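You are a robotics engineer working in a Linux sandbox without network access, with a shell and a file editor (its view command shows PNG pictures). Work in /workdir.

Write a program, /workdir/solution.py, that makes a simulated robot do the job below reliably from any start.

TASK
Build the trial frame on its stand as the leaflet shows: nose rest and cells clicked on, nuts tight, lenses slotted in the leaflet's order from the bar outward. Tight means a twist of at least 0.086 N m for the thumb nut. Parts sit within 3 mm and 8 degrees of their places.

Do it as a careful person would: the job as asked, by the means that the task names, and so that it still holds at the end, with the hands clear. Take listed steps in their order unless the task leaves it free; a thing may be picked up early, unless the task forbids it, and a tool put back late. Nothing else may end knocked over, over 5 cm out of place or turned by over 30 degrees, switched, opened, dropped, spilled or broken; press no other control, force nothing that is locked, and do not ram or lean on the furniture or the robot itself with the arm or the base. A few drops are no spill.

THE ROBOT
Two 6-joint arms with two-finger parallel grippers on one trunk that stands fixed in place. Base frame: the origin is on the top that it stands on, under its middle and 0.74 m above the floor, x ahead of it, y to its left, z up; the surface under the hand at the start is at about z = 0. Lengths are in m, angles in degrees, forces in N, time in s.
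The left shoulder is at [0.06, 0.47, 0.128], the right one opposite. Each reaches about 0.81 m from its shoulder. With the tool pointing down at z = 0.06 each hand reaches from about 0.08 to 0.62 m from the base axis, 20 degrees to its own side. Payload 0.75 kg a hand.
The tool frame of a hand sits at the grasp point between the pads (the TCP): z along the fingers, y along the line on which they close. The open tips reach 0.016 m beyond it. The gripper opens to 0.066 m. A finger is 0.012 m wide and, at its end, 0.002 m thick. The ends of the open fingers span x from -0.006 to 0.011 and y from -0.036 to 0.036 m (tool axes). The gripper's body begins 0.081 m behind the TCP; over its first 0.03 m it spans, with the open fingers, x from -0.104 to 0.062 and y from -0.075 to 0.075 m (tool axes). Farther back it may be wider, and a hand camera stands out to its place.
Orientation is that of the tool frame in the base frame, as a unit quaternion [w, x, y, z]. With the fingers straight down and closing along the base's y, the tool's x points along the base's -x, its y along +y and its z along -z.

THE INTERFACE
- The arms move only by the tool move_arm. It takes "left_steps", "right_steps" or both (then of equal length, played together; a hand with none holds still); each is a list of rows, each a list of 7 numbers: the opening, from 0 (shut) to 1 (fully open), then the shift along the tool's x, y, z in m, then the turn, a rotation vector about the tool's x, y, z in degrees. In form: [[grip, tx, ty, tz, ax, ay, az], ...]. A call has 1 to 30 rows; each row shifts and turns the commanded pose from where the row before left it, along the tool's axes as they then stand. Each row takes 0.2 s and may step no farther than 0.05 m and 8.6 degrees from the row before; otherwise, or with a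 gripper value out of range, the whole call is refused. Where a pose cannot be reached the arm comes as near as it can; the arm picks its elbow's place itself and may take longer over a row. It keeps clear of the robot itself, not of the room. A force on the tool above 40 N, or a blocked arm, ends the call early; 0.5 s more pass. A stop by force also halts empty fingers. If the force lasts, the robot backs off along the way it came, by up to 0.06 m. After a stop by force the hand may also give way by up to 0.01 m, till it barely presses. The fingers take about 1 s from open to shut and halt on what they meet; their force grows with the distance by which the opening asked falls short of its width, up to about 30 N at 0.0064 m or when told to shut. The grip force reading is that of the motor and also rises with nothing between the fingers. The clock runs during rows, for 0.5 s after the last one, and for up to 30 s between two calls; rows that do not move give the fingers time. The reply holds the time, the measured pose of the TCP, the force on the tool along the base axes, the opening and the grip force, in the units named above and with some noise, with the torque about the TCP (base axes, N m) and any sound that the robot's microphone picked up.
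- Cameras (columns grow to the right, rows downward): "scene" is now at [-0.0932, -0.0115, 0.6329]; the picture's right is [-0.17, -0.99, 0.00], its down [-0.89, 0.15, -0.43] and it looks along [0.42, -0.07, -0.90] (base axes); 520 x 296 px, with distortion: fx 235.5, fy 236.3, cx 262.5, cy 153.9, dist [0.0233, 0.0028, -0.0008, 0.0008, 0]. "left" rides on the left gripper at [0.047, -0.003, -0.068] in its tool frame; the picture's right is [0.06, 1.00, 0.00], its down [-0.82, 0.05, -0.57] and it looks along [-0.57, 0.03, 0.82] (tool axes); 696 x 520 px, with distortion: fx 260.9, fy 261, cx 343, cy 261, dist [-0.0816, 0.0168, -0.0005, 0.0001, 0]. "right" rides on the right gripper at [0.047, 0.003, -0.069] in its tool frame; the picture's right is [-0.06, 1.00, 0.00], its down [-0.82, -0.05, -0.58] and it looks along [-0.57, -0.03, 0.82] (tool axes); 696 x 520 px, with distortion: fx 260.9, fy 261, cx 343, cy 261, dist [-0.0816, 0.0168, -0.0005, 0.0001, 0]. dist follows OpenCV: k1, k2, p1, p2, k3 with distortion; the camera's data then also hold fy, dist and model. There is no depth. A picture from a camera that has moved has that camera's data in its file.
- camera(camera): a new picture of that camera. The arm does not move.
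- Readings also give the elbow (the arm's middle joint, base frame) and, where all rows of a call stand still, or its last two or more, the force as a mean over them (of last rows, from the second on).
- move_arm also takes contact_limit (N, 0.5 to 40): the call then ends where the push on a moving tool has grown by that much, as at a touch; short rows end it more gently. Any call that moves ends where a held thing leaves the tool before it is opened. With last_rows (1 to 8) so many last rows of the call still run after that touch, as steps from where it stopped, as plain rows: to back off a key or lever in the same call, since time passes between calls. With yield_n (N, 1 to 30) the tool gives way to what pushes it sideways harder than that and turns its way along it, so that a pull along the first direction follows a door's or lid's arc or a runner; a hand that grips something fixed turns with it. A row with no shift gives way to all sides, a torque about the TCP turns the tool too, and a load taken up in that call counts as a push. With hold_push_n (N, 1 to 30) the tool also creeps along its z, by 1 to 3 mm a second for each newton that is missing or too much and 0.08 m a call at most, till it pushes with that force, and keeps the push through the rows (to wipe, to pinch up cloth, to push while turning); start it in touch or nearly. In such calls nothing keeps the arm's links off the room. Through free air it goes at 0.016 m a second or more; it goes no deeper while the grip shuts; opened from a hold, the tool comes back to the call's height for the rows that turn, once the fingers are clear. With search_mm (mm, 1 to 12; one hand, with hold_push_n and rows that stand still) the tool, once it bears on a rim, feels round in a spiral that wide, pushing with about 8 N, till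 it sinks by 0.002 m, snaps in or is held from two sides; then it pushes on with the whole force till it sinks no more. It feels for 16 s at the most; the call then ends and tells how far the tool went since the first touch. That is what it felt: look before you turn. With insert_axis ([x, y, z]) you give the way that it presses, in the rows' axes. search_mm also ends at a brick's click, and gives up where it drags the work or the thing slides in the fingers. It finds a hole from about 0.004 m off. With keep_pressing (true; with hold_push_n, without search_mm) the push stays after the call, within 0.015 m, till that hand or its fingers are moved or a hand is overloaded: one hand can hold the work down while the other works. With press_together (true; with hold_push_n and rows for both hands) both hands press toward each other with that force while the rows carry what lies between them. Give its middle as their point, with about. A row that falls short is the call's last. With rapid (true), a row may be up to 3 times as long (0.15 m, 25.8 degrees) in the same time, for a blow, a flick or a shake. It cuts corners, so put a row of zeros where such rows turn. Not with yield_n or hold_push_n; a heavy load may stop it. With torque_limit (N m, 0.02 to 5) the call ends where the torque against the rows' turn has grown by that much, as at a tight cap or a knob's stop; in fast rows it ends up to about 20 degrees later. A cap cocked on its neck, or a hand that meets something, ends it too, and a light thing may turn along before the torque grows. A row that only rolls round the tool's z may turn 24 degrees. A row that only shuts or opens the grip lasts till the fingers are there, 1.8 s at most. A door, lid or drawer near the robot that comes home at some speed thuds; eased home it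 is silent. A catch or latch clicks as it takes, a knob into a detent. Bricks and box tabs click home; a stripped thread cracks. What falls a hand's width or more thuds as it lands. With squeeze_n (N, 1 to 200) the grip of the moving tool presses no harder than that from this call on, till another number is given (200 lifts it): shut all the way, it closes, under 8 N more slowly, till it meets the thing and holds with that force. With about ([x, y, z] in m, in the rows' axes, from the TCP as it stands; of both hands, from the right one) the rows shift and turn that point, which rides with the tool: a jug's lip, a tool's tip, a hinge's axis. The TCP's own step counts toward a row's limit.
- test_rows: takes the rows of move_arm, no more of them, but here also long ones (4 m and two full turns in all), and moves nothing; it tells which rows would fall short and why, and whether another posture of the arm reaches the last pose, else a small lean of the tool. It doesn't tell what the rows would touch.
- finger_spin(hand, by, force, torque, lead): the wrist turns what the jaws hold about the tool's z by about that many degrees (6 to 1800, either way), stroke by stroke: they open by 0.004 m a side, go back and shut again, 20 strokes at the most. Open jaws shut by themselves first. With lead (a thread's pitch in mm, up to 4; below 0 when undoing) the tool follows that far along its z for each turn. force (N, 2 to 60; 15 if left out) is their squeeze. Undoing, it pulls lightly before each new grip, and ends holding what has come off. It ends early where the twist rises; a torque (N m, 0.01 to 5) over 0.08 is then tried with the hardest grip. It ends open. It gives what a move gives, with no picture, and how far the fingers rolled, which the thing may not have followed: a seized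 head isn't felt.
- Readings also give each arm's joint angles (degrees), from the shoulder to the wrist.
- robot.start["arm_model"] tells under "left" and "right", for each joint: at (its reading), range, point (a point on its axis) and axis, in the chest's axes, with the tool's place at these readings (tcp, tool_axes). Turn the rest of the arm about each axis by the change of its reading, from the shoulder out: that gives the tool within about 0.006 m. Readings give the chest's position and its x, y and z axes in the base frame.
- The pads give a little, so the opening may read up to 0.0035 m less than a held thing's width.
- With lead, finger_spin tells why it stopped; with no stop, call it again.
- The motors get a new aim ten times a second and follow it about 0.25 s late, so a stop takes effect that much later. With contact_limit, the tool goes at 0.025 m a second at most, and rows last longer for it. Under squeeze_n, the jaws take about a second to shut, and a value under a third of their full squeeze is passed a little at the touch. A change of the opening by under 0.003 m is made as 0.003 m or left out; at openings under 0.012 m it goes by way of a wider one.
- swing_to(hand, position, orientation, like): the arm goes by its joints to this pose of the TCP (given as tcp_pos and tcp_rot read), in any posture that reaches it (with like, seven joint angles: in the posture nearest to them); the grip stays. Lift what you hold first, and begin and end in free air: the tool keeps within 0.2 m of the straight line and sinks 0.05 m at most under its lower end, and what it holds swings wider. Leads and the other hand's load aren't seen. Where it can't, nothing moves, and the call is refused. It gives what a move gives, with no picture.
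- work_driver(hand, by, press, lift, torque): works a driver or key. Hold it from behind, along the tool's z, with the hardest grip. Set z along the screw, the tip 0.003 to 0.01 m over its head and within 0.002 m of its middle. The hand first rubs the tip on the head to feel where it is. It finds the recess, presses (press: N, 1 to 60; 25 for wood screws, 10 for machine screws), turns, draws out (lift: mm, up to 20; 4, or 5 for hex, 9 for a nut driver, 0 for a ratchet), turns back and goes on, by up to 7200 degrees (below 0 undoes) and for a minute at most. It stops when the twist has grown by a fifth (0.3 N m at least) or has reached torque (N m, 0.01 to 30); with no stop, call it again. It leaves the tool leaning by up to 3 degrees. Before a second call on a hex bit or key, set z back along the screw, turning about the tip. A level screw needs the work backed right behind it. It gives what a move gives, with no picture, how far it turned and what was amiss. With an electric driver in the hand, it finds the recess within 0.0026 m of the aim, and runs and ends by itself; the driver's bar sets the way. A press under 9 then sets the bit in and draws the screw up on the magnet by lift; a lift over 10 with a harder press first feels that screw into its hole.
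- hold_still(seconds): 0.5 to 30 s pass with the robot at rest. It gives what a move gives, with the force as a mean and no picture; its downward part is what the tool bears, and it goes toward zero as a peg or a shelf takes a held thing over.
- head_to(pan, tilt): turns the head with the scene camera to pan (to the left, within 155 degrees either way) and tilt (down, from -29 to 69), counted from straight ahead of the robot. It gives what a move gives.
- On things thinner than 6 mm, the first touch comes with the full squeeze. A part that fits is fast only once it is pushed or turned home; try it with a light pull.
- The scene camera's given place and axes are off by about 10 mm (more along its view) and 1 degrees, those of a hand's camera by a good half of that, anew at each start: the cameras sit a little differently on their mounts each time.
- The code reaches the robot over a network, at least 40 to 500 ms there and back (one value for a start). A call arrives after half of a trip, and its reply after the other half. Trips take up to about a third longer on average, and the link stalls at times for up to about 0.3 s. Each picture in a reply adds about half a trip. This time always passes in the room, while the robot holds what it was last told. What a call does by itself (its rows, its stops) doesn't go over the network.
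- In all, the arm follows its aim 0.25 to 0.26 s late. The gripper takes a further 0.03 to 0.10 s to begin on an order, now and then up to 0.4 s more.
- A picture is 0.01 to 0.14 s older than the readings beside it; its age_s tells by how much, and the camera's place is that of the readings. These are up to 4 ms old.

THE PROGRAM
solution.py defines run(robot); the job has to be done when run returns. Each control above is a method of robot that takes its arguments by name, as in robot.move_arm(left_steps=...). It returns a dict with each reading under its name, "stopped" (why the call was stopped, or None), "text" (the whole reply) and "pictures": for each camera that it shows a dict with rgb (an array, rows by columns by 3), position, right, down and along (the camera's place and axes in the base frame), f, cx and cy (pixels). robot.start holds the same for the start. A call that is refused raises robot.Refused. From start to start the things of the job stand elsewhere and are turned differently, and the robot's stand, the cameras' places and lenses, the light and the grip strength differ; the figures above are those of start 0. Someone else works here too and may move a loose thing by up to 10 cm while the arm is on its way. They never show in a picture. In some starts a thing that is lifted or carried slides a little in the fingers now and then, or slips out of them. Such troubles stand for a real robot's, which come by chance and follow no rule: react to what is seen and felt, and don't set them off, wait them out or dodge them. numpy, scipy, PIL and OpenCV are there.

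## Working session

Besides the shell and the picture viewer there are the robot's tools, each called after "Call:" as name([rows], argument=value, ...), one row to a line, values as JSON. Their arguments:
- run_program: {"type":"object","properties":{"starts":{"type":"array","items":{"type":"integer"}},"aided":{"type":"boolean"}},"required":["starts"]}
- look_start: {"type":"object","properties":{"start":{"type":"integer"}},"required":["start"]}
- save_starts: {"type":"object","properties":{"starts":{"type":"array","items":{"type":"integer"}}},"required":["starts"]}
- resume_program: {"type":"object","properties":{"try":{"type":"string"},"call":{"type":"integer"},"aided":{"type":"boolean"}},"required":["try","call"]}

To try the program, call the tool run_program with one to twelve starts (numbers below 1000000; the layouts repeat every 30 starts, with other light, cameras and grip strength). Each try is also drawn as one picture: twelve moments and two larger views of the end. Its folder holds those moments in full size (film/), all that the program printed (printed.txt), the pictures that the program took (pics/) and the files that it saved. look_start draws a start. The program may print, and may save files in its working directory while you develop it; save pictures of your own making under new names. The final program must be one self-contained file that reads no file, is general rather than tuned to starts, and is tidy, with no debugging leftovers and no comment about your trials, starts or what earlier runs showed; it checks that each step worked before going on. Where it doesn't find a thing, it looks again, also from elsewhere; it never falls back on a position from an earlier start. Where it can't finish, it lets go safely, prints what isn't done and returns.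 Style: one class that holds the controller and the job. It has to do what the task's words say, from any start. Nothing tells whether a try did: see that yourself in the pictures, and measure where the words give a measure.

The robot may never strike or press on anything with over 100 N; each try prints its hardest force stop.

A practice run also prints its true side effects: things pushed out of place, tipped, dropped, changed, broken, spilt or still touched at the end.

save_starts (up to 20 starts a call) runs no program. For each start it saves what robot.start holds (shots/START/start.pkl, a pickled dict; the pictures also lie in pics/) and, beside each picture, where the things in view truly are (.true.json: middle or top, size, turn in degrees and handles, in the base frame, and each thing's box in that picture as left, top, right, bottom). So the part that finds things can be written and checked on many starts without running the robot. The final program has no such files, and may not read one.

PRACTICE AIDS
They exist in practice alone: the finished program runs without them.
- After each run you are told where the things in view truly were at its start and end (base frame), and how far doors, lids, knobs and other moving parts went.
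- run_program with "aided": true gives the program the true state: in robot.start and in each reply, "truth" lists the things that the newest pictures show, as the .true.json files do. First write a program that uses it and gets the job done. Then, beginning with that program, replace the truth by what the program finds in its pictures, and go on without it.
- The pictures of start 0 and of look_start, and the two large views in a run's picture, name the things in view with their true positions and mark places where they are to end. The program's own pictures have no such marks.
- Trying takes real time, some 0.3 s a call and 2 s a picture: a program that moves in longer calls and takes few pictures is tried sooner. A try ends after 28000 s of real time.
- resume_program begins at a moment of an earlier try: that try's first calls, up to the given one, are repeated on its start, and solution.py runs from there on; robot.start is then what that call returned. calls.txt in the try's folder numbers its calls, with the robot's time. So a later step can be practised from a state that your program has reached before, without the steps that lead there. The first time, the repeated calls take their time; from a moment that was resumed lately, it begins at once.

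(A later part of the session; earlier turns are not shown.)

```bash
cd /workdir && cat src/j_plan.py src/l_job.py
```

```text
    # -- Planning how to hold a part -------------------------------------------------------------

    def obstacles(self, thing, middle):
        """Points on the other things near a spot."""
        points = np.vstack([carry(self.place_of(other), other.shape.cloud) for other in self.things
                            if other is not thing and other.state not in ('unseen', 'held')])
        return points[np.linalg.norm(points - middle, axis=1) < 260]

    def headroom(self, tool, opening):
        """How far a hand stays above the bench and the plates; the palm is given 6 mm more room."""
        hull = carry(tool, hand_hull(opening))
        floor = np.zeros(len(hull))
        for plate in self.plates:
            over = np.abs(carry(inv(self.place_of(plate)), hull)[:, :2]) < PLATES[plate.name][1]
            floor[over.all(1)] = PLATE_TOP
        return (hull[:, 2] - floor - 6 * (np.arange(len(hull)) < len(PALM.hull))).min()

    def clearance(self, points, tool, narrow, wide):
        """How far a hand stays from some points and from what is under it while it opens from narrow to wide."""
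        return min(self.headroom(tool, wide) + 1.2, hand_clearance(carry(inv(tool), points), narrow, wide))

    def posture_cost(self, arm, tools, opening):
        """What it costs to have the tool at some poses, nearness to the joints' limits and to the room counted."""
        postures = [joints_for(arm.name, tool, arm.errors) for tool in tools]
        leeway = min(map(slack, postures))
        if leeway < 0 or np.abs(postures[-1] - postures[0]).max() > 70:
            return math.inf
        free = self.hand_gap(arm, postures[0], opening)
        return math.inf if free < 0 else max(0, 12 - leeway) ** 2 / 5 + max(0, 25 - free) ** 2 / 12

    def way_down(self, arm, tool, width, points, rooms, height):
        """The cost of bringing a hand straight down to a pose and how wide to open it there; None if it cannot."""
        lean = angle_between(tool[:3, 2], -EZ)
        cost = math.inf if lean > 66 else self.posture_cost(arm, [tool, lifted(tool, height)], width + rooms[-1])
        ways = []
        for room in rooms if cost < math.inf else ():
            wide, clear = min(66, width + room), math.inf
            for z in (0, 7, 16, 30, 50):
                clear = min(clear, self.clearance(points, lifted(tool, z), width, wide))
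                if clear < 0.2:
                    break
            else:
                tight = 5 * max(0, 4 - clear) + 50 * max(0, 1.4 - clear) + (rooms[0] - room) / 2
                ways.append((cost + lean ** 2 / 100 + tight, wide))
            if clear > 2.5:
                break
        return min(ways, default=None)

    def ways_to_pick(self, thing):
        """For each hold (arm, grasp) with which a part can be picked up: its cost and that step."""
        place, ways = self.place_of(thing), {}
        points, own = self.obstacles(thing, place[:3, 3]), carry(place, thing.shape.cloud)
        for arm, grasp, turn in itertools.product(self.arms, grasps_of(thing.model, thing.kind), turns_of(thing.kind)):
            tool = place @ turn @ grasp.tool
            way = abs(tool[2, 1]) < 0.5 and self.way_down(arm, tool, grasp.width, points, (24, 14, 8), 12)
            if way and all(hand_clearance(carry(inv(lifted(tool, z)), own), way[1], way[1]) > 1 for z in (5, 12, 22)):
                cost = way[0] + grasp.cost + 40 * abs(tool[2, 1]) + 40 * thing.failed.count((arm, grasp))
                if cost < ways.get((arm, grasp), (math.inf,))[0]:
                    ways[arm, grasp] = cost, functools.partial(self.pick, arm, thing, grasp, turn, way[1])
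        return ways

    def way_to_fit(self, thing, points, hold):
        """The cost of fitting a part with a hold, and that step; None if it cannot be."""
        (arm, grasp), seat, ways = hold, SEATS[thing.kind], []
        for turn, drop in itertools.product(turns_of(thing.kind), range(seat.drop + 1)):
            tool = self.goal_of(thing) @ lifted(turn, drop) @ grasp.tool
            way = self.way_down(arm, tool, grasp.width, points, (14, 6), seat.entry - drop + 12)
            if way:
                ways.append((way[0] + 8 * drop, functools.partial(self.insert, arm, thing, lifted(turn, drop), way[1])))
        return min(ways, key=lambda way: way[0], default=None)

    def stance(self, thing, spot, key, opening, upright, headings):
        """The best arm and pose, in the frame of a part's seat, to put a point of an empty hand on a spot."""
        seat = self.goal_of(thing) @ pose(self.height_of(thing) * EZ)
        at = carry(seat, spot)
        points, ways = self.obstacles(thing, at), []
        for arm, lean, heading in itertools.product(self.arms, (0, 2, 4, 7, 10, 15, 22), headings):
            tool = leaning(arm.name, pose(at, rot((0, 0, yaw_of(seat) + heading)) @ DOWN) @ pose(-key), at, lean)
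            way = self.way_down(arm, tool, max(0, opening - 10), points, (min(10, opening),), 8)
            if way:
                cost = way[0] + upright * lean + np.abs(joints_for(arm.name, tool, arm.errors) - arm.q).sum() / 30
                ways.append((cost, len(ways), arm, inv(seat) @ tool))
        if not ways:
            raise Setback(f'no hand gets at the {thing.name}')
        return min(ways)[2:]

    def meeting(self, thing, giver, taker):
        """A pose of a part in free air at which two holds can have it at once, with its cost; None if there is none."""
        left, right = (dict((giver, taker))[arm].tool[:3, 2] for arm in self.arms)
        across = unit(right - left)
        ahead = unit(np.cross(across, 0.01 * giver[1].tool[:3, 0] - left - right))
        axes = np.c_[ahead, across, np.cross(ahead, across)]
        found = []
        for roll, pitch, yaw in itertools.product((0, -20, 20, -40, 40), (0, -30, 30, -60, 60), (0, -30, 30)):
            place = pose(MEETING, rot((0, 0, yaw)) @ rot((roll, 0, 0)) @ rot((0, pitch, 0)) @ axes.T) @ pose(-thing.shape.middle)
            cost = (abs(roll) + abs(pitch) + abs(yaw)) / 10
            for arm, grasp in giver, taker:
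                tools = [place @ grasp.tool @ pose((0, 0, -back)) for back in (0, STAND_OFF)]
                low = carry(tools[0], hand_hull(66))[:, 2].min() < CEILING
                cost += math.inf if low or cost == math.inf else self.posture_cost(arm, tools, 66)
            found.append((cost, len(found), place))
            if cost < 5:
                break
        cost, _, place = min(found)
        return None if cost == math.inf else (cost, place)

    def bare_spots(self, thing):
        """Spots of the bench with nothing near, the roomiest first."""
        points = self.obstacles(thing, np.array([230, 0, 0]))[::9, :2]
        spots = level_grid(np.arange(150, 420, 15.0), np.arange(-150, 151, 15.0), 0).reshape(-1, 3)
        room = np.linalg.norm(spots[:, None, :2] - points, axis=2).min(1)
        for plate in self.plates:
            room[np.all(np.abs(carry(inv(self.place_of(plate)), spots)[:, :2]) < PLATES[plate.name][1], 1)] = 0
        room[np.hypot(spots[:, 0] - 230, spots[:, 1]) > 200] = 0
        best = np.argsort(np.abs(spots[:, 1]) / 8 + np.abs(spots[:, 0] - 220) / 8 - np.minimum(room, thing.shape.radius + 60))
        return [spots[k] for k in best if room[k] >= min(room.max(), thing.shape.radius + 15)][:40:8]

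    def ways_to_pass(self, thing):
        """A function that gives the cost of going from one hold of a part to another, and that step."""
        spots = [(spot, self.obstacles(thing, spot)) for spot in self.bare_spots(thing)]

        @functools.cache
        def on_bench(arm, grasp, rest, spot, yaw):
            place = turn_z(yaw, spots[spot][0]) @ rests_for(thing.model, thing.kind, grasp)[rest]
            way = self.way_down(arm, place @ grasp.tool, grasp.width, spots[spot][1], (14,), 12)
            return way[0] if way else math.inf, place

        def way_to_pass(giver, taker):
            apart = 0 if giver[0] is taker[0] else hands_apart(giver[1], taker[1])
            found = apart > 1.5 and self.meeting(thing, giver, taker)
            ways = []
            if found:
                cost = PASSING + found[0] + 1.5 * (8 - apart) ** 2 + 40 * thing.failed.count(taker)
                ways.append((cost, functools.partial(self.hand_over, thing, taker[1], found[1])))
            rests = set.intersection(*(set(rests_for(thing.model, thing.kind, grasp)) for _, grasp in (giver, taker)))
            for where in itertools.product(rests, range(len(spots)), range(0, 360, 30)):
                cost, place = on_bench(*giver, *where)
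                if cost < math.inf and (cost := cost + on_bench(*taker, *where)[0]) < math.inf:
                    ways.append((PASSING + 15 + cost, functools.partial(self.lay_down, giver[0], thing, place)))
                    if cost < 60:
                        break
            return min(ways, key=lambda way: way[0], default=None)

        return way_to_pass

    def plan(self, thing):
        """The first step of the cheapest way to get a part to its place, from hold to hold; None if there is none."""
        points = self.obstacles(thing, self.goal_of(thing)[:3, 3])
        if thing.state == 'held':
            hold = thing.parent, Node(tool=inv(thing.local), width=thing.width, cost=0)
            way = self.way_to_fit(thing, points, hold)
            if way:
                return way[1]
            starts = {hold: (0, None)}
        else:
            starts = self.ways_to_pick(thing)
        holds = list(itertools.product(self.arms, grasps_of(thing.model, thing.kind)))
        ends = {hold: way[0] for hold in holds if (way := self.way_to_fit(thing, points, hold))}
        way_to_pass, queue, reached, order = self.ways_to_pass(thing), [], set(), itertools.count()
        detour = 1.5 * PASSING + min(ends.values(), default=math.inf)

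        def enqueue(cost, hold, step, giver=None):
            """With a giver, the cost of passing from that hold is still to be added."""
            guess = cost + PASSING * bool(giver) + min(ends.get(hold, math.inf), detour)
            heapq.heappush(queue, (guess, next(order), cost, hold, step, giver))

        for hold, (cost, step) in starts.items():
            enqueue(cost, hold, step)
        while queue and ends:
            _, _, cost, hold, step, giver = heapq.heappop(queue)
            if hold in reached:
                continue
            if giver:
                if way := way_to_pass(giver, hold):
                    enqueue(cost + way[0], hold, step or way[1])
            elif ends.get(hold, math.inf) <= detour:
                return step
            else:
                reached.add(hold)
                for taker in holds:
                    enqueue(cost + taker[1].cost, taker, step, hold)
        return None

    # -- The job ---------------------------------------------------------------------------------

    def add_parts(self):
        """The parts in the leaflet's order, each with the thing that it goes on and its pose there."""
        sides = (-1, 'left'), (1, 'right')
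        bar = self.add_thing('bar', 'bar', self.stand, pose((0, -30, 76)))
        self.add_thing('nose rest', 'nose rest', bar, pose())
        cells = {side: self.add_thing(word + ' cell', 'cell', bar, pose((32 * side, 0, 0))) for side, word in sides}
        for (model, z), (side, word) in itertools.product((('side arm', 0), ('nut', 3)), sides):
            self.add_thing(f'{word} {model}', model, bar, pose((70 * side, 0, z)))
        for slot, side in itertools.product(range(3), cells):
            name = LENS_ORDER[side][slot] + ' lens'
            self.add_thing(name, name, cells[side], pose((0, -12.4 - 7 * slot, -36.3)))
        return self.things[len(self.plates):]

    def recover(self):
        """After a setback: let go of what is not held properly, and get the hands up and free."""
        for arm in self.arms:
            if arm.load and arm.opening < arm.bite - min(3, arm.bite / 2):
                self.lose(arm.load)
            if arm.load is None and 66 * arm.grip < arm.opening - 0.5:
                self.set_grip(arm, arm.opening + 8)
            path = self.rise(arm, arm.q)
            if len(path) > 1:
                self.move(arm, path, 12, learn=False)

    def attempt(self, step, *arguments):
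        """Do a step, and after a setback get the hands free again; tells whether the step went through."""
        self.heard = ''
        try:
            step(*arguments)
        except Setback as setback:
            self.trouble = str(setback)
            self.note('SETBACK', setback)
            self.recover()
            return False
        return True

    def review_load(self, arm):
        """Have another look at a part that did not show in the hand, against the bare bench."""
        thing = arm.load
        thing.reviews += 1
        view = thing.reviews < 4 and self.look_at(self.bare_spots(thing)[0], 150, arms=[arm])
        thing.examined = bool(view) and thing in view.seen
        if not thing.examined:
            self.set_aside(arm)

    def make_way(self, thing):
        """There is no way to a part's place: put it down anew, look again, or take a loose neighbour away."""
        def apart(part):
            return -depth_in(part.shape, carry(inv(self.place_of(part)) @ self.place_of(thing), thing.shape.hull), 40).max()

        thing.examined, thing.impasses = False, thing.impasses + 1
        if thing.state == 'held':
            self.set_aside(thing.parent)
        elif thing.impasses > 1:
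            loose = [part for part in self.parts if part is not thing and part.state == 'loose' and part.kind != 'lens']
            for part in sorted((part for part in loose if apart(part) < 40), key=apart):
                if not part.examined:
                    self.examine(part)
                if part.state == 'loose' and (ways := self.ways_to_pick(part)):
                    min(ways.values(), key=lambda way: way[0])[1]()
                    break

    def advance(self, thing):
        """Do the next thing that a part needs."""
        holder = next((arm for arm in self.arms if arm.load and arm.load is not thing), None)
        if not all(plate.examined for plate in self.plates):
            self.survey()
        elif holder:
            self.set_aside(holder)
        elif thing.state == 'unseen':
            self.find(thing)
        elif thing.state == 'held' and not thing.examined:
            self.review_load(thing.parent)
        elif not thing.examined:
            self.examine(thing)
        elif thing.state != 'placed':
            (self.plan(thing) or functools.partial(self.make_way, thing))()
        elif thing.kind == 'nut':
            (self.run_down if thing.run > 30 else self.tighten)(thing)
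        elif thing.kind == 'lens' or thing.pushes > (5 if self.seated(thing) else 1):
            self.lay(thing, self.place_of(thing))
        else:
            self.push_home(thing)

    def undone(self):
        return [part for part in self.parts if not (part.done and part.examined)]

    def work(self):
        """Go on with the first part that is not done; tells whether all got done within a fair number of steps."""
        while self.undone():
            thing = self.undone()[0]
            thing.steps += 1
            if thing.steps + 3 * thing.impasses > MOST_STEPS:
                return False
            self.attempt(self.advance, thing)
        return True

    def check_frame(self):
        """Look over the finished frame from several sides; a part that does not show in its seat is to be examined."""
        views = self.look_around(carry(self.place_of(self.stand), (0, -25, 60)), 170, 3)
        for part in self.parts:
            fit = views and self.fit_in(views, part, self.place_of(part), LEEWAY['placed'])
            part.examined = bool(fit) and merit(fit) > FAINT and self.in_seat(part, fit.place)
            self.note('final', part.name, part.examined, float(merit(fit)), fit.count, *self.misfit(part, fit.place))

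    def build(self):
        """The whole job. Whatever comes of it, the hands end empty and clear, and what is not done is told."""
        if any(self.attempt(self.get_bearings) for _ in range(3)) and self.work():
            for cell in (part for part in self.parts if part.kind == 'cell'):
                self.attempt(self.straighten, cell) or self.attempt(self.straighten, cell)
            self.attempt(self.check_frame)
            self.work()
        for arm in self.arms:
            for _ in range(2):
                if arm.load:
                    self.attempt(self.set_aside, arm)
        for arm in self.arms:
            self.attempt(self.park, arm)
        if self.undone():
            print('Not done:', ', '.join(part.name for part in self.undone()) + '. Last trouble:', self.trouble)
```

```bash
cd /workdir && cat src/k_hands.py
```

```text
    # -- Handling the parts ----------------------------------------------------------------------

    def hover(self, arm, tool):
        """Travel to straight above a pose, with the hand and its load over the top of things."""
        height = max(30, CEILING - 10 - carry(tool, self.extent(arm))[:, 2].min())
        self.travel(arm, self.posture(arm, lifted(tool, height)))

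    def glide(self, arm, tool, pace=12.0):
        self.follow(arm, self.line_to(arm, tool), pace)

    def back_off(self, arm, direction, distance):
        """Move straight away from something, whatever the commanded pose is."""
        self.move(arm, self.line_to(arm, pose(distance * direction) @ self.place_of(arm)), 10, learn=False)

    def see(self, arm, thing, *others):
        """Look at a part or a plate that has to show, and to be where it was; so has the hand's load."""
        def middle(node):
            return inv(self.place_of(arm)) @ self.place_of(node) @ pose(node.shape.middle)

        before = {node: middle(node) for node in (thing, arm.load) if node}
        view = self.look(arm, thing, *others)
        for node, was in before.items():
            # A lens in the hand is seen edge on, if at all; the fingers' opening vouches for it.
            felt = node is arm.load and node.kind == 'lens' and abs(arm.opening - arm.bite) < 0.7
            if node not in view.seen and not felt:
                node.examined = False
                raise Setback(f'the {node.name} does not show')
            shift, turn = np.linalg.norm(np.split(gap(middle(node), was), 2), axis=1)
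            if shift > 12 or (turn > 12 and node.kind != 'nut'):
                raise Setback(f'the {node.name} has moved')
        return view

    def approach(self, arm, target, along, keys, things, tolerance, aside=np.zeros(3)):
        """Bring the tool exactly to a pose from a little way off, looking on the way. The target gives that pose."""
        def before(distance, share=0):
            return pose(share * aside - distance * along) @ target()

        for attempt in range(4):
            trim = arm.trim if attempt else np.zeros(6)
            away = gap(target(), self.place_of(arm))[:3] @ along
            self.follow(arm, self.line_to(arm, before(max(16, away - 12), 1), before(16, 1)), 10)
            if attempt == 0:
                self.see(arm, *things)
            arm.trim = trim
            for distance, share in (12, 0.3), (8.5, 0), (5.5, 0), (2.5, 0), (0, 0):
                self.check(arm, self.inch(arm, before(distance, share), keys.mean(0), along))
            if arm.load and attempt < 2:
                self.see(arm, *things)
            if np.linalg.norm(self.aside(arm, target(), keys, along), axis=1).max() < tolerance + 0.25 * attempt:
                return
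        raise Setback(f'the {arm.name} hand does not come into line')

    def lower(self, arm, tool, key, depth, up=EZ):
        """Go on down to some depth below a pose, or till the hand bears on something or a clip snaps.

        Gives how high above the pose the key point of the tool stays.
        """
        def height(place):
            return (carry(place, key) - carry(tool, key)) @ up

        asked, here = height(links(arm.name, arm.wanted, arm.errors)[-1]), height(self.place_of(arm))
        arm.free, self.touched = arm.force, True
        while here > 0.4 - depth and asked > here - 9 and 'snap' not in self.heard:
            asked -= np.clip(here + depth, 0.8, 3)
            stopped = self.inch(arm, pose(asked * up) @ tool, key, -up)
            last, here = here, height(self.place_of(arm))
            self.note('lower', float(asked), float(here), arm.force, FrameBuilder.aside(self, arm, tool, key[None], up)[0])
            if stopped or ((arm.force - arm.free) @ up > 6 and last - here < 0.8):
                break
        return here

    def press(self, arm, key, most, travel):
        """Press down ever harder, with no push to the side, till a clip snaps or the hand has sunk by some way."""
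        def height():
            return carry(self.place_of(arm), key)[2]

        top = height()
        for _ in range(16):
            spare = most - np.linalg.norm(arm.force)
            if spare < 0 or height() < top - travel or 'snap' in self.heard or not arm.sure:
                break
            more = np.r_[0.5 * (arm.force - arm.free)[:2], -min(4, spare + 1.5)]
            self.send(arm, [arm.aim + yielding(arm.name, arm.q, key, more)])
            self.note('press', float(height() - top), arm.force)

    def take_hold(self, arm, thing, grasp):
        """Shut the fingers on a part, which they turn and centre between them."""
        self.set_grip(arm, 0)
        if not max(0.8, grasp.width - 4.5) < arm.opening < grasp.width + 1.5:
            raise Setback(f'the {thing.name} is not between the fingers as it should be')
        local, pinch = inv(self.place_of(arm)) @ self.place_of(thing), carry(grasp.tool, BITE)
        axis = local[:3, :3] @ grasp.tool[:3, 1]
        turned = rot(unit(np.cross(axis, EY)) * angle_between(axis, EY)) @ local[:3, :3]
        local = pose(carry(local, pinch) * (1, 0, 1), turned) @ pose(-pinch)
        self.put(thing, arm, self.place_of(arm) @ local, 'held')
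        self.loosen(thing, (1, 0.4, 1, 1, 3, 1.5))
        arm.load, arm.bite = thing, arm.opening
        thing.width, thing.examined, thing.reviews = grasp.width, True, 0
        for rider in self.riders(thing):
            rider.examined = False

    def let_go(self, arm, opening):
        self.relax(arm)
        arm.load = None
        self.set_grip(arm, opening)
        self.back_off(arm, EZ, 35)

    def pick(self, arm, thing, grasp, turn, opening):
        def target():
            return self.place_of(thing) @ grasp.tool

        self.lay(thing, self.place_of(thing) @ turn)
        thing.failed.append((arm, grasp))
        arm.grip = opening / 66
        self.hover(arm, target())
        self.see(arm, thing)
        self.approach(arm, lambda: lifted(target(), 2), -EZ, BITE[None], [thing], 1.2)
        thing.examined = False
        # Where the fingertips have to come close to the top that the part lies on, they feel for that top.
        spare = self.headroom(target(), opening)
        if self.lower(arm, target(), BITE, 3 if spare < 1 else 0) > 3:
            raise Setback(f'the fingers do not get down beside the {thing.name}')
        self.relax(arm)
        self.take_hold(arm, thing, grasp)
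        self.back_off(arm, EZ, 25)
        self.see(arm, thing)
        thing.failed.pop()

    def hand_over(self, thing, grasp, place):
        giver = thing.parent
        taker = self.other(giver)

        def target():
            return self.place_of(thing) @ grasp.tool

        self.travel(giver, joints_for(giver.name, place @ inv(thing.local), giver.errors))
        self.loosen(thing, CARRIED)
        self.see(giver, thing)
        taker.grip = min(66, grasp.width + 12) / 66
        self.travel(taker, joints_for(taker.name, target() @ pose((0, 0, -STAND_OFF)), taker.errors), beside=True)
        width = thing.width
        try:
            self.see(taker, thing)
            self.glide(taker, target() @ pose((0, 0, -40)))
            self.see(taker, thing)
            self.approach(taker, target, target()[:3, 2], BITE[None], [thing], 1.2)
            self.take_hold(taker, thing, grasp)
        except Setback:
            thing.failed.append((taker, grasp))
            self.set_grip(taker, grasp.width + 12)
            self.back_off(taker, -self.place_of(taker)[:3, 2], STAND_OFF / 2)
            raise
        giver.load = None
        self.set_grip(giver, width + 10)
        self.back_off(giver, -self.place_of(giver)[:3, 2], STAND_OFF)
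        self.see(taker, thing)

    def lay_down(self, arm, thing, place):
        """Put a part down on the bench, to take it anew."""
        def target():
            return place @ inv(thing.local)

        self.hover(arm, target())
        self.loosen(thing, CARRIED)
        self.see(arm, thing)
        self.glide(arm, lifted(target(), 9))
        self.lower(arm, target(), BITE, 4)
        self.lay(thing, place)
        self.let_go(arm, thing.width + 12)
        thing.examined = thing in self.look(arm, thing).seen

    def set_aside(self, arm):
        """Put down on a bare spot, by feel, what a hand holds in a way that is not known or of no use."""
        thing = arm.load
        found = next(filter(None, (self.viewpoint(arm, spot, 150, tilts=(9,)) for spot in self.bare_spots(thing))), None)
        if found is None:
            raise Setback(f'there is no room to put the {thing.name} down')
        self.travel(arm, found[1])
        tool = lifted(self.place_of(arm), 19 - self.place_of(arm)[2, 3])
        self.glide(arm, lifted(tool, min(2 * thing.shape.radius, CEILING - 30)))
        self.lower(arm, tool, BITE, 0)
        self.lose(thing)
        self.let_go(arm, thing.width + 20)

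    # -- Fitting the parts -----------------------------------------------------------------------

    def see_seat(self, arm, thing):
        """Look at the place where a part goes. The bar is free to roll a little in its pockets."""
        bar = self.parts[0]
        if thing is bar:
            self.see(arm, self.stand)
            return
        self.loosen(bar, (0.1, 0.2, 0, 1.5, 0, 0))
        view = self.see(arm, self.stand, thing.base, bar, thing)
        sound = self.seated(bar) if bar in view.seen else self.fit(view, bar).count < 200
        if self.touched and not sound:
            bar.examined = self.touched = False
            raise Setback('the bar is not as it was')

    def rises(self, thing):
        """How high each of the spots on top of a part stands above where it belongs."""
        tops = SEATS[thing.kind].tops
        return (carry(inv(self.goal_of(thing)) @ self.place_of(thing), tops) - tops)[:, 2]

    def height_of(self, thing):
        """How high a part stands on its seat: a nut by the turns that it has left, any other by its looks."""
        return thing.run * NUT_LEAD if thing.kind == 'nut' else self.rises(thing).max()

    def seated(self, thing):
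        shift, turn = self.misfit(thing, self.place_of(thing))
        return np.linalg.norm(shift) < 2.6 and turn < 7 and self.rises(thing).max() < 2.4

    def expect_seated(self, thing, height):
        self.put(thing, thing.base, self.goal_of(thing) @ pose(height * EZ), 'placed')
        self.loosen(thing, SEATS[thing.kind].play)

    def insert(self, arm, thing, offset, opening):
        """Bring the part in the hand onto its seat, or to an offset from that, and let it go."""
        seat, beside = SEATS[thing.kind], DITHER[thing.misses % len(DITHER)]
        entry, (_, back, up) = seat.entry - offset[2, 3], self.goal_of(thing)[:3, :3].T

        def target(height=0.0):
            return self.goal_of(thing) @ pose((*beside, height)) @ offset @ inv(thing.local)

        self.hover(arm, pose(seat.behind * back) @ target(entry))
        self.loosen(thing, CARRIED)
        self.see_seat(arm, thing)
        keys = carry(thing.local, seat.keys)
        self.approach(arm, lambda: target(entry + 1.5), -up, keys, [self.stand, thing.base], 0.8, seat.behind * back)
        height = offset[2, 3] + self.lower(arm, target(), keys.mean(0), 0 if seat.drop else 3, up)
        if height > seat.catch and 'snap' not in self.heard:
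            thing.misses += 1
            raise Setback(f'the {thing.name} does not go in')
        over_seat = np.linalg.norm(carry(inv(thing.local), BITE)[:2]) < 5
        if thing.kind in CLIPS and over_seat and angle_between(self.place_of(arm)[:3, 2], -EZ) < 20:
            self.press(arm, carry(thing.local, (0, 0, 0)), 24, 3.5)
        thing.done = thing.kind in CLIPS and 'snap' in self.heard
        thing.run, thing.pushes = NUT_RUN, 0
        self.expect_seated(thing, 0 if thing.done else seat.left)
        self.let_go(arm, opening)
        self.check_fit(arm, thing)

    def check_fit(self, arm, thing):
        """See how a part sits once the hand has left it; where that is not plain, it is left to be examined."""
        shows = thing in self.look(arm, thing.base, thing).seen
        self.note('sits', shows, *self.misfit(thing, self.place_of(thing)), self.rises(thing))
        if thing.kind in FASTENED:
            thing.examined = thing.done or (shows and self.in_seat(thing, self.place_of(thing)))
        else:
            thing.examined = thing.done = thing.done or (shows and self.seated(thing))

    def come_down_on(self, thing, spot, key, opening, upright, headings=range(0, 360, 20), stop=3):
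        """Bring a point of an empty hand to just above a spot of a part that is on its seat."""
        arm, local = self.stance(thing, spot, key, opening, upright, headings)

        def target(height=0.0):
            return self.goal_of(thing) @ pose((height + self.height_of(thing)) * EZ) @ local

        arm.grip = opening / 66
        self.hover(arm, target())
        self.see_seat(arm, thing)
        self.approach(arm, lambda: target(stop), -EZ, key[None], [self.stand, thing.base, thing], 0.8)
        return arm, target()

    def push_home(self, thing):
        """Press a part down with the shut fingers, each time a little harder."""
        rises = self.rises(thing)
        arm, tool = self.come_down_on(thing, SEATS[thing.kind].tops[rises.argmax()], TIP, 0, 1)
        rise = self.height_of(thing)
        rise += self.lower(arm, tool, TIP, rise + 3.5)
        thing.pushes += 1
        thing.done = abs(rise) < 2.4 and np.sum(rises > 2.4) < 2
        if thing.kind in CLIPS:
            self.press(arm, TIP, 33 + 3 * min(3, thing.pushes), rise + 3)
            thing.done = 'snap' in self.heard or (thing.done and thing.pushes > 3)
        self.expect_seated(thing, 0 if thing.done else np.clip(rise, 0, 8))
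        self.relax(arm)
        self.back_off(arm, EZ, 35)
        self.check_fit(arm, thing)

    def straighten(self, cell):
        """Stand the tabs of a cell's lenses upright, by closing the fingers loosely on all of them from both sides."""
        arm, _ = self.come_down_on(cell, (0, -19.4, -3.7), TIP, 41, 2, headings=(-90, 90), stop=0)
        for opening in 28, 21, 15.5, 28, 41:
            self.set_grip(arm, opening)
        self.back_off(arm, EZ, 35)

    def surround(self, nut, key):
        """Bring the open fingers down around a nut; gives the arm, and how far it can roll back and forth there."""
        def clear(angle):
            q = arm.q - SIDE[arm.name] * angle * np.eye(6)[5]
            return abs(q[5]) < 160 and self.hand_gap(arm, q, NUT_WIDTH + 10) > 0

        arm, tool = self.come_down_on(nut, (0, 0, 5.5), key, NUT_WIDTH + 10, 4)
        self.lower(arm, tool, key, 0)
        self.relax(arm)
        back, forth = (max([0, *itertools.takewhile(clear, range(8 * way, 400 * way, 8 * way))], key=abs)
                       for way in (-1, 1))
        if forth - back < 30:
            raise Setback(f'there is no room to turn the {nut.name}')
        return arm, back, forth

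    def leave_nut(self, arm, nut):
        self.set_grip(arm, NUT_WIDTH + 10)
        self.expect_seated(nut, self.height_of(nut))
        self.back_off(arm, EZ, 25)
        self.check_fit(arm, nut)

    def run_down(self, nut):
        """Run a nut some way down its stud, in long strokes with a light grip."""
        arm, back, forth = self.surround(nut, np.array([0.3, 0, 16]))
        count = math.ceil(min(nut.run, 1200) / (forth - back))
        stroke = min(nut.run, 1200) // count
        for k in range(count):
            self.roll(arm, NUT_WIDTH + 10, -stroke if k else back)
            nut.run -= stroke
            self.roll(arm, NUT_WIDTH - 2.5, stroke)
            self.note('stroke', stroke, nut.run, float(arm.opening), arm.force)
        self.leave_nut(arm, nut)

    def tighten(self, nut):
        """Turn a nut on in small steps with the hardest grip, till the wrist feels that it is tight."""
        arm, back, forth = self.surround(nut, np.array([1.7, 0, 16]))
        back, twists = max(back, -30), [0.0] * 8
        count = (min(forth, 30) - back) // 3
        for k in range(4 * count):
            if k % count == 0:
                self.roll(arm, NUT_WIDTH + 10, -3 * count if k else back)
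            self.roll(arm, 0, 3)
            if not NUT_WIDTH - 4 < arm.opening < NUT_WIDTH + 2:
                nut.examined = False
                raise Setback(f'the {nut.name} is not between the fingers')
            twists.append(-arm.torque @ links(arm.name, arm.q)[-1][:3, 2] - WRIST_FRICTION)
            nut.done = np.mean(twists[-3:]) > 1.4 * TIGHT or np.mean(twists[-8:]) > TIGHT
            if nut.done:
                break
        self.note('twists', len(twists) - 8, ' '.join(f'{t * 100:.0f}' for t in twists[8:]), arm.force)
        self.leave_nut(arm, nut)
```

```bash
cd /workdir && cat src/c_vision.py
```

```text
# ---------------------------------------------------------------------------
# Pictures, and the fitting of shapes to the edges seen in them.
# ---------------------------------------------------------------------------

# Direction of each paint in the plane of log colour ratios, the leeway of that
# direction, and the least and most strength of the colour.
PAINTS = {'teal': (161, 14, 0.22, 9), 'wood': (9, 14, 0.16, 0.85), 'orange': (-7, 12, 0.6, 9),
          'brass': (17, 9, 0.72, 9), 'red': (-25, 16, 0.35, 9), 'blue': (186, 13, 0.3, 9),
          'yellow': (16, 9, 0.72, 9), 'green': (110, 38, 0.17, 9)}


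def ramp(x, low, high):
    return np.clip((x - low) / (high - low), 0, 1)


def colour_ratios(image):
    r, g, b = np.moveaxis(np.log(image + 8), -1, 0)
    return r - b, g - (r + b) / 2


def grey_level(rgb):
    """The colour that the grey bench top has in a picture."""
    pixels = cv2.resize(np.float32(rgb), None, fx=0.25, fy=0.25, interpolation=cv2.INTER_AREA).reshape(-1, 3)
    warm, green = colour_ratios(pixels)
    lit, middle = pixels.mean(1) > 60, (0.0, 0.04)
    for reach in (0.25, 0.15, 0.08):
        near = lit & (np.hypot(warm - middle[0], green - middle[1]) < reach)
        if near.sum() < 50:
            return np.full(3, 140.0)
        middle = np.median(warm[near]), np.median(green[near])
    return np.median(pixels[near], 0)


def make_view(picture, white):
    """A picture of a hand camera, with the maps that the fitting needs."""
    raw = cv2.GaussianBlur(np.float32(picture['rgb']), (0, 0), 0.6)
    image = raw * np.float32(130 / white)
    grey = image.mean(2, keepdims=True)
    vivid = grey + 1.6 * (image - grey)
    warm, green = colour_ratios(image)
    return SimpleNamespace(
        focal=np.array([picture['f'], picture.get('fy', picture['f'])]),
        centre=np.array([picture['cx'], picture['cy']]), dist=np.array(picture.get('dist', np.zeros(5)), float),
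        size=np.array(image.shape[1::-1]), grey=grey[..., 0], paints={}, pose=np.eye(4),
        slope_x=cv2.Scharr(vivid, -1, 1, 0, scale=1 / 32), slope_y=cv2.Scharr(vivid, -1, 0, 1, scale=1 / 32),
        hue=np.degrees(np.arctan2(green, warm)), strength=np.hypot(warm, green),
        glare=ramp(raw[..., 0], 238, 250) * ramp(raw[..., 1], 205, 230), clear=np.ones(raw.shape[:2], np.float32))


def paint(view, name):
    """For each pixel, how well it agrees with a material (0 to 1)."""
    if name not in view.paints:
        if name in PAINTS:
            hue, leeway, least, most = PAINTS[name]
            leeway = leeway + 20 * ramp(view.grey, 24, 10)
            out = (ramp(np.abs(wrap(view.hue - hue)), 1.5 * leeway, 0.7 * leeway)
                   * ramp(view.strength, 0.6 * least, 1.2 * least) * ramp(view.strength, 1.2 * most, 0.9 * most))
        elif name in ('dark', 'black'):
            out = ramp(view.grey, 105, 65) * ramp(view.strength, 0.6, 0.35)
        elif name in ('pale', 'white'):
            out = ramp(view.grey, 50, 90) * ramp(view.strength, 0.42, 0.25)
        else:
            out = ramp(view.strength, 0.7, 0.3)
        view.paints[name] = np.float32(np.maximum(out, 0.8 * view.glare) if name in ('brass', 'steel') else out)
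    return view.paints[name]


def project(view, points):
    """Pixels of points that are given in the camera's frame."""
    z = np.maximum(points[..., 2], 5.0)
    x, y = np.clip(points[..., 0] / z, -3, 3), np.clip(points[..., 1] / z, -3, 3)
    k1, k2, p1, p2, k3 = view.dist
    r2 = x * x + y * y
    gain = 1 + r2 * (k1 + r2 * (k2 + r2 * k3))
    return np.stack([x * gain + 2 * p1 * x * y + p2 * (r2 + 2 * x * x),
                     y * gain + 2 * p2 * x * y + p1 * (r2 + 2 * y * y)], -1) * view.focal + view.centre


def pixels_of(view, points):
    """Pixels of points that are given in the room's frame."""
    return project(view, carry(inv(view.pose), points))


def sample(image, pixels):
    """Values of a map at pixels; they are zero beyond its border."""
    if pixels.size == 0:
        return np.zeros(pixels.shape[:-1] + image.shape[2:], np.float32)
    flat = np.ascontiguousarray(pixels, np.float32).reshape(-1, pixels.shape[-2], 2)
    return cv2.remap(image, flat, None, cv2.INTER_LINEAR).reshape(pixels.shape[:-1] + image.shape[2:])


def mask_out(view, solids):
    """Mark as not clear the picture's border and what convex solids (in the camera's frame) cover."""
    mask = np.ones(view.grey.shape, np.uint8)
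    mask[1:-1, 1:-1] = 0
    for corners in solids:
        points = np.vstack([t * corners[:, None] + (1 - t) * corners for t in (0.25, 0.5)]).reshape(-1, 3)
        points = points[points[:, 2] > 5]
        if len(points) > 2:
            cv2.fillConvexPoly(mask, cv2.convexHull(project(view, points).round().astype(np.int32)), 1)
    view.clear = np.float32(1 - cv2.dilate(mask, np.ones((5, 5))))


def outline(view, shape, place, others=(), step=3.0):
    """The edge points of a shape that a view should show; all places are in the camera's frame."""
    eye = inv(place)[:3, 3]
    sight = eye - shape.point
    front1, front2 = np.sum(shape.n1 * sight, 1) > 0, np.sum(shape.n2 * sight, 1) > 0
    rim = front1 ^ front2
    k = np.flatnonzero(rim | (front1 & front2 & ~shape.smooth))
    seen = carry(place, shape.point[k])
    pixel = project(view, seen)
    along = (project(view, seen + 0.1 * shape.tangent[k] @ place[:3, :3].T) - pixel) * 10
    keep = ((shape.rank[k] < np.linalg.norm(along, axis=1) * shape.length[k] / step)
            & (sample(view.clear, pixel) > 0.5) & (seen[:, 2] > 15))
    for other, where in [(shape, place), *others]:
        back = inv(where)
        keep[keep] = ~hidden_by(other, back[:3, 3], carry(back, seen[keep]))
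    k, seen, pixel = k[keep], seen[keep], pixel[keep]
    normal = unit(along[keep])[:, ::-1] * (1, -1)
    inward = project(view, seen + 0.1 * shape.inward[k] @ place[:3, :3].T) - pixel
    normal *= np.where(np.sum(normal * inward, 1) > 0, -1, 1)[:, None]
    # How the points move across their edges when the shape moves along and about its own axes.
    slope = np.stack([np.sum((project(view, seen + 0.05 * axis) - pixel) * normal, 1) * 20
                      for axis in place[:3, :3].T], 1)
    return SimpleNamespace(pixel=pixel, normal=normal, rim=rim[k], material=shape.material[k], point=shape.point[k],
                           jacobian=np.c_[slope, np.cross(shape.point[k], slope) * RAD])


def find_edges(view, line, reach, count=5):
    """Look across each point of an outline for the strongest steps; gives their offsets and weights."""
    step = 0.5 if reach < 12 else 1.0
    s = np.arange(-reach - step, reach + 1.5 * step, step)
    n = np.float32(line.normal[:, None])
    at = line.pixel[:, None] + s[None, :, None] * n
    gx, gy = sample(view.slope_x, at), sample(view.slope_y, at)
    across = np.sum((gx * n[..., :1] + gy * n[..., 1:]) ** 2, 2)
    askew = np.sum(gx ** 2 + gy ** 2, 2) - across
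    size = np.sqrt(across)
    left, mid, right, at = size[:, :-2], size[:, 1:-1], size[:, 2:], at[:, 1:-1]
    contrast = np.sqrt(np.maximum(across - 2 * askew, 0))[:, 1:-1] / (sample(view.grey, at) + 50)
    weight = contrast ** 2 / (contrast ** 2 + 0.045 ** 2) * ((mid >= left) & (mid > right))
    weight *= sample(view.clear, at) > 0.5
    for m in np.unique(line.material):
        rows = line.material == m
        inner = sample(paint(view, MATERIALS[m]), at[rows] - 1.6 * n[rows])
        outer = sample(paint(view, MATERIALS[m]), at[rows] + 1.6 * n[rows])
        weight[rows] *= 0.08 + 0.92 * np.where(line.rim[rows, None], inner, np.sqrt(inner * outer))
    offset = s[1:-1] + step * np.clip((left - right) / (2 * (left + right - 2 * mid) - 1e-6), -0.5, 0.5)
    best = np.argsort(-weight, 1)[:, :count]
    return np.take_along_axis(offset, best, 1), np.take_along_axis(weight, best, 1)


def borne_out(offset, weight, shift, blur):
    """For each edge point, how well an edge in the picture bears it out (0 to 1)."""
    return (weight * np.exp(-0.5 * ((offset - shift[..., None]) / blur) ** 2)).max(-1)


def settle(offset, weight, jacobian, x, mean, stiffness, blurs):
    """Move x till the edge points lie on the edges found; gives x and the edges' information."""
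    for blur in blurs:
        miss = offset - (jacobian @ x)[:, None]
        share = weight * np.exp(-0.5 * (miss / blur) ** 2)
        share /= (share.sum(1, keepdims=True) + 0.15) * max(1.2, blur) ** 2
        information = jacobian.T @ (jacobian * share.sum(1)[:, None])
        force = jacobian.T @ np.sum(share * miss, 1) - stiffness @ (x - mean)
        x = x + np.linalg.solve(information + stiffness, force)
    return x, information


def align(sights, shape, prior, cov, leeway=12):
    """Fit a shape to the edges in one or more views, near a pose in the room with a covariance.

    Each sight is a view with the other shapes that may hide it there. The leeway bounds the search,
    in pixels. Gives the pose, the edges' information and pull there, and the share of them that was seen.
    """
    stiffness, place, reach = np.linalg.inv(cov), prior, None
    for turn in range(7):
        lines = [outline(view, shape, inv(view.pose) @ place, others) for view, others in sights]
        jacobian = np.vstack([line.jacobian for line in lines])
        if len(jacobian) < 12:
            return SimpleNamespace(place=prior, support=0.0, count=0, reach=0)
        if reach is None:
            doubt = np.linalg.inv(stiffness + jacobian.T @ jacobian * 2 / (len(jacobian) * leeway ** 2))
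            widest = reach = np.clip(3 * np.sqrt(np.sum(jacobian @ doubt * jacobian, 1).mean()), 4, 45)
        found = [find_edges(view, line, reach) for (view, _), line in zip(sights, lines) if len(line.pixel)]
        offset, weight = (np.vstack(column) for column in zip(*found))
        mean, blurs = twist(inv(place) @ prior), np.geomspace(max(1.3, reach / 6), max(0.9, reach / 16), 6)
        starts = np.zeros((1, 6))
        if turn == 0 and reach > 5:
            starts = np.random.default_rng(0).normal(size=(int(40 * reach), 6)) @ np.linalg.cholesky(doubt).T
            starts[0] = 0
            few = slice(None, None, 1 + len(jacobian) // 120)
            scores = borne_out(offset[few], weight[few], starts @ jacobian[few].T, blurs[0]).sum(1)
            starts = starts[np.argsort(-scores)[:6]]
        fits = [settle(offset, weight, jacobian, x, mean, stiffness, blurs) for x in starts]
        scores = [borne_out(offset, weight, jacobian @ x, blurs[-1]).sum()
                  - 0.5 * (x - mean) @ stiffness @ (x - mean) for x, _ in fits]
        x, information = fits[int(np.argmax(scores))]
        place = stepped(place, x)
        if reach <= 4 and np.abs(jacobian @ x).mean() < 0.5:
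            break
        reach = max(4, reach / 3)
    seen = borne_out(offset, weight, jacobian @ x, 1.0)
    rim = np.concatenate([line.rim for line in lines])
    return SimpleNamespace(place=place, information=information, pull=stiffness @ (x - mean), lines=lines,
                           count=len(seen), seen=seen, reach=widest, prior=prior,
                           support=np.average(seen, weights=np.where(rim, 1, 0.4)))


def level_grid(xs, ys, z):
    return np.stack(np.broadcast_arrays(xs[None, :], ys[:, None], z), -1)


def peaks(score, count, apart):
    """Rows and columns of the highest spots of a map that lie some way apart."""
    top = score >= cv2.dilate(score, np.ones((2 * apart + 1,) * 2, np.uint8))
    rows, columns = np.nonzero(top & (score > 0))
    best = np.argsort(-score[rows, columns])[:count]
    return list(zip(rows[best], columns[best]))


def plate_spots(view, material, half, count):
    """Poses at which a flat rectangle of a material may lie on the bench."""
    cell = 4.0
    xs, ys = np.arange(-20, 620, cell), np.arange(-520, 520, cell)
    pixels = pixels_of(view, level_grid(xs, ys, 8))
    clear = sample(view.clear, pixels)
    evidence = sample(paint(view, material), pixels) * clear
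    near = np.arange(-42, 43) * cell
    yaws = np.arange(0, 90 if half[0] == half[1] else 180, 5)
    scores = []
    for yaw in yaws:
        out = (np.abs(level_grid(near, near, 0) @ rot((0, 0, yaw)))[..., :2] - half).max(-1)
        inside, around = np.float32(out < 0), np.float32((out > 2) & (out < 18))
        scores.append(cv2.filter2D(evidence - 0.35 * clear, -1, inside, borderType=cv2.BORDER_CONSTANT)
                      - 1.5 * cv2.filter2D(evidence, -1, around, borderType=cv2.BORDER_CONSTANT))
    score = np.max(scores, 0) * np.float32(cell ** 2 / (4 * half[0] * half[1])) - np.float32(0.12)
    return [pose((xs[c], ys[r], 0), (0, 0, yaws[np.argmax([s[r, c] for s in scores])]))
            for r, c in peaks(score, count, 25)]


def upright_support(fit):
    """The share of a plate's posts and holders that a fit bears out."""
    upright = np.concatenate([line.point[:, 2] > 12 for line in fit.lines])
    return fit.seen[upright].sum() / (upright.sum() + 20)


def edge_maps(view, known):
    """How strong the edges of a view are in eight directions, apart from those along known outlines."""
    mask = np.zeros(view.grey.shape, np.uint8)
    for line in known:
        mask[tuple(line.pixel.round().astype(int).T[::-1])] = 1
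    fresh = view.clear * (1 - 0.8 * cv2.dilate(mask, np.ones((3, 3))))
    xx, xy, yy = (np.sum(a * b, 2) / (view.grey + 50) ** 2 for a, b in (
        (view.slope_x, view.slope_x), (view.slope_x, view.slope_y), (view.slope_y, view.slope_y)))
    maps = []
    for k in range(8):
        c, s = math.cos(k * math.pi / 8), math.sin(k * math.pi / 8)
        contrast = np.maximum(5 * (c * c * xx + 2 * c * s * xy + s * s * yy) - 4 * (xx + yy), 0)
        maps.append(cv2.GaussianBlur(np.float32(contrast / (contrast + 0.06 ** 2) * fresh), (0, 0), 1.0))
    return maps


def top_outline(shape, rest, count):
    """Some of the level edges that a resting shape shows from above: points, inward directions, materials."""
    point, tangent, inward = carry(rest, shape.point), *(v @ rest[:3, :3].T for v in (shape.tangent, shape.inward))
    up1, up2 = shape.n1 @ rest[2, :3] > 0.05, shape.n2 @ rest[2, :3] > 0.05
    k = np.flatnonzero((up1 ^ up2) & (np.abs(tangent[:, 2]) < 0.6))
    k = k[~hidden_by(shape, carry(inv(rest), 3000 * EZ), shape.point[k])]
    k = k[np.argsort(shape.rank[k] / shape.length[k])[:count]]
    across = unit(np.cross(tangent[k], EZ))
    return point[k], across * np.where(np.sum(across * inward[k], 1) < 0, -1, 1)[:, None], shape.material[k]


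def sweep(views, edges, shape, rests, low, high, count):
    """The likeliest poses of a shape that lies on the bench or on a plate, between two corners."""
    cell, layer = 2.0, 4.0
    pad = int(shape.radius / cell) + 3
    xs, ys = (np.arange(a - pad * cell, b + pad * cell, cell) for a, b in zip(low, high))
    middle = np.r_[(low + high) / 2, 0]

    @functools.cache
    def seen_from(level):
        pixels = [pixels_of(view, level_grid(xs, ys, level * layer)) for view in views]
        return pixels, 255 / np.maximum(sum(sample(view.clear, p) for view, p in zip(views, pixels)), 1)

    @functools.cache
    def evidence(level, channel):
        (pixels, scale), total = seen_from(level), 0
        for view, maps, p in zip(views, edges, pixels):
            if isinstance(channel, str):
                total += sample(paint(view, channel) * view.clear, p)
            else:
                dx, dy = np.diff(pixels_of(view, [middle, middle + rot((0, 0, 22.5 * channel)) @ EY]), axis=0)[0]
                total += sample(maps[round(math.atan2(dx, -dy) * 8 / math.pi) % 8], p)
        return np.uint16(total * scale)

    def mean_over(points, channels):
        total = np.zeros((len(ys) - 2 * pad, len(xs) - 2 * pad), np.uint16)
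        for (x, y, level), channel in zip((points / (cell, cell, layer)).round().astype(int).tolist(), channels):
            total += evidence(level, channel)[pad + y:y - pad, pad + x:x - pad]
        return total * np.float32(1 / 255 / len(points))

    found = []
    for rest in rests:
        point, inward, material = top_outline(shape, rest, 70)
        for yaw, level in itertools.product(np.linspace(0, 360, int(1.3 * shape.radius), False), (0, PLATE_TOP)):
            turn = turn_z(yaw, (0, 0, level))
            at, towards = carry(turn, point), inward @ turn[:3, :3].T
            channels = np.round(np.arctan2(towards[:, 1], towards[:, 0]) * 8 / math.pi).astype(int) % 8
            score = (mean_over(at, channels.tolist())
                     * mean_over((at + 1.5 * towards)[::3], [MATERIALS[m] for m in material[::3]]))
            found += [(score[r, c], pose((xs[c + pad], ys[r + pad], 0)) @ turn @ rest) for r, c in peaks(score, 3, 5)]
    best = []
    for _, place in sorted(found, key=lambda f: -f[0]):
        near = [b for b in best if np.linalg.norm(carry(b, shape.middle) - carry(place, shape.middle)) < 12]
        if len(near) < 6 and all(np.linalg.norm(gap(b, place)[3:]) > 25 for b in near):
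            best.append(place)
        if len(best) == count:
            break
    return best


def merit(fit):
    """A fit's support, marked down where it rests on few edges."""
    return fit.support * fit.count / (fit.count + 15)
```

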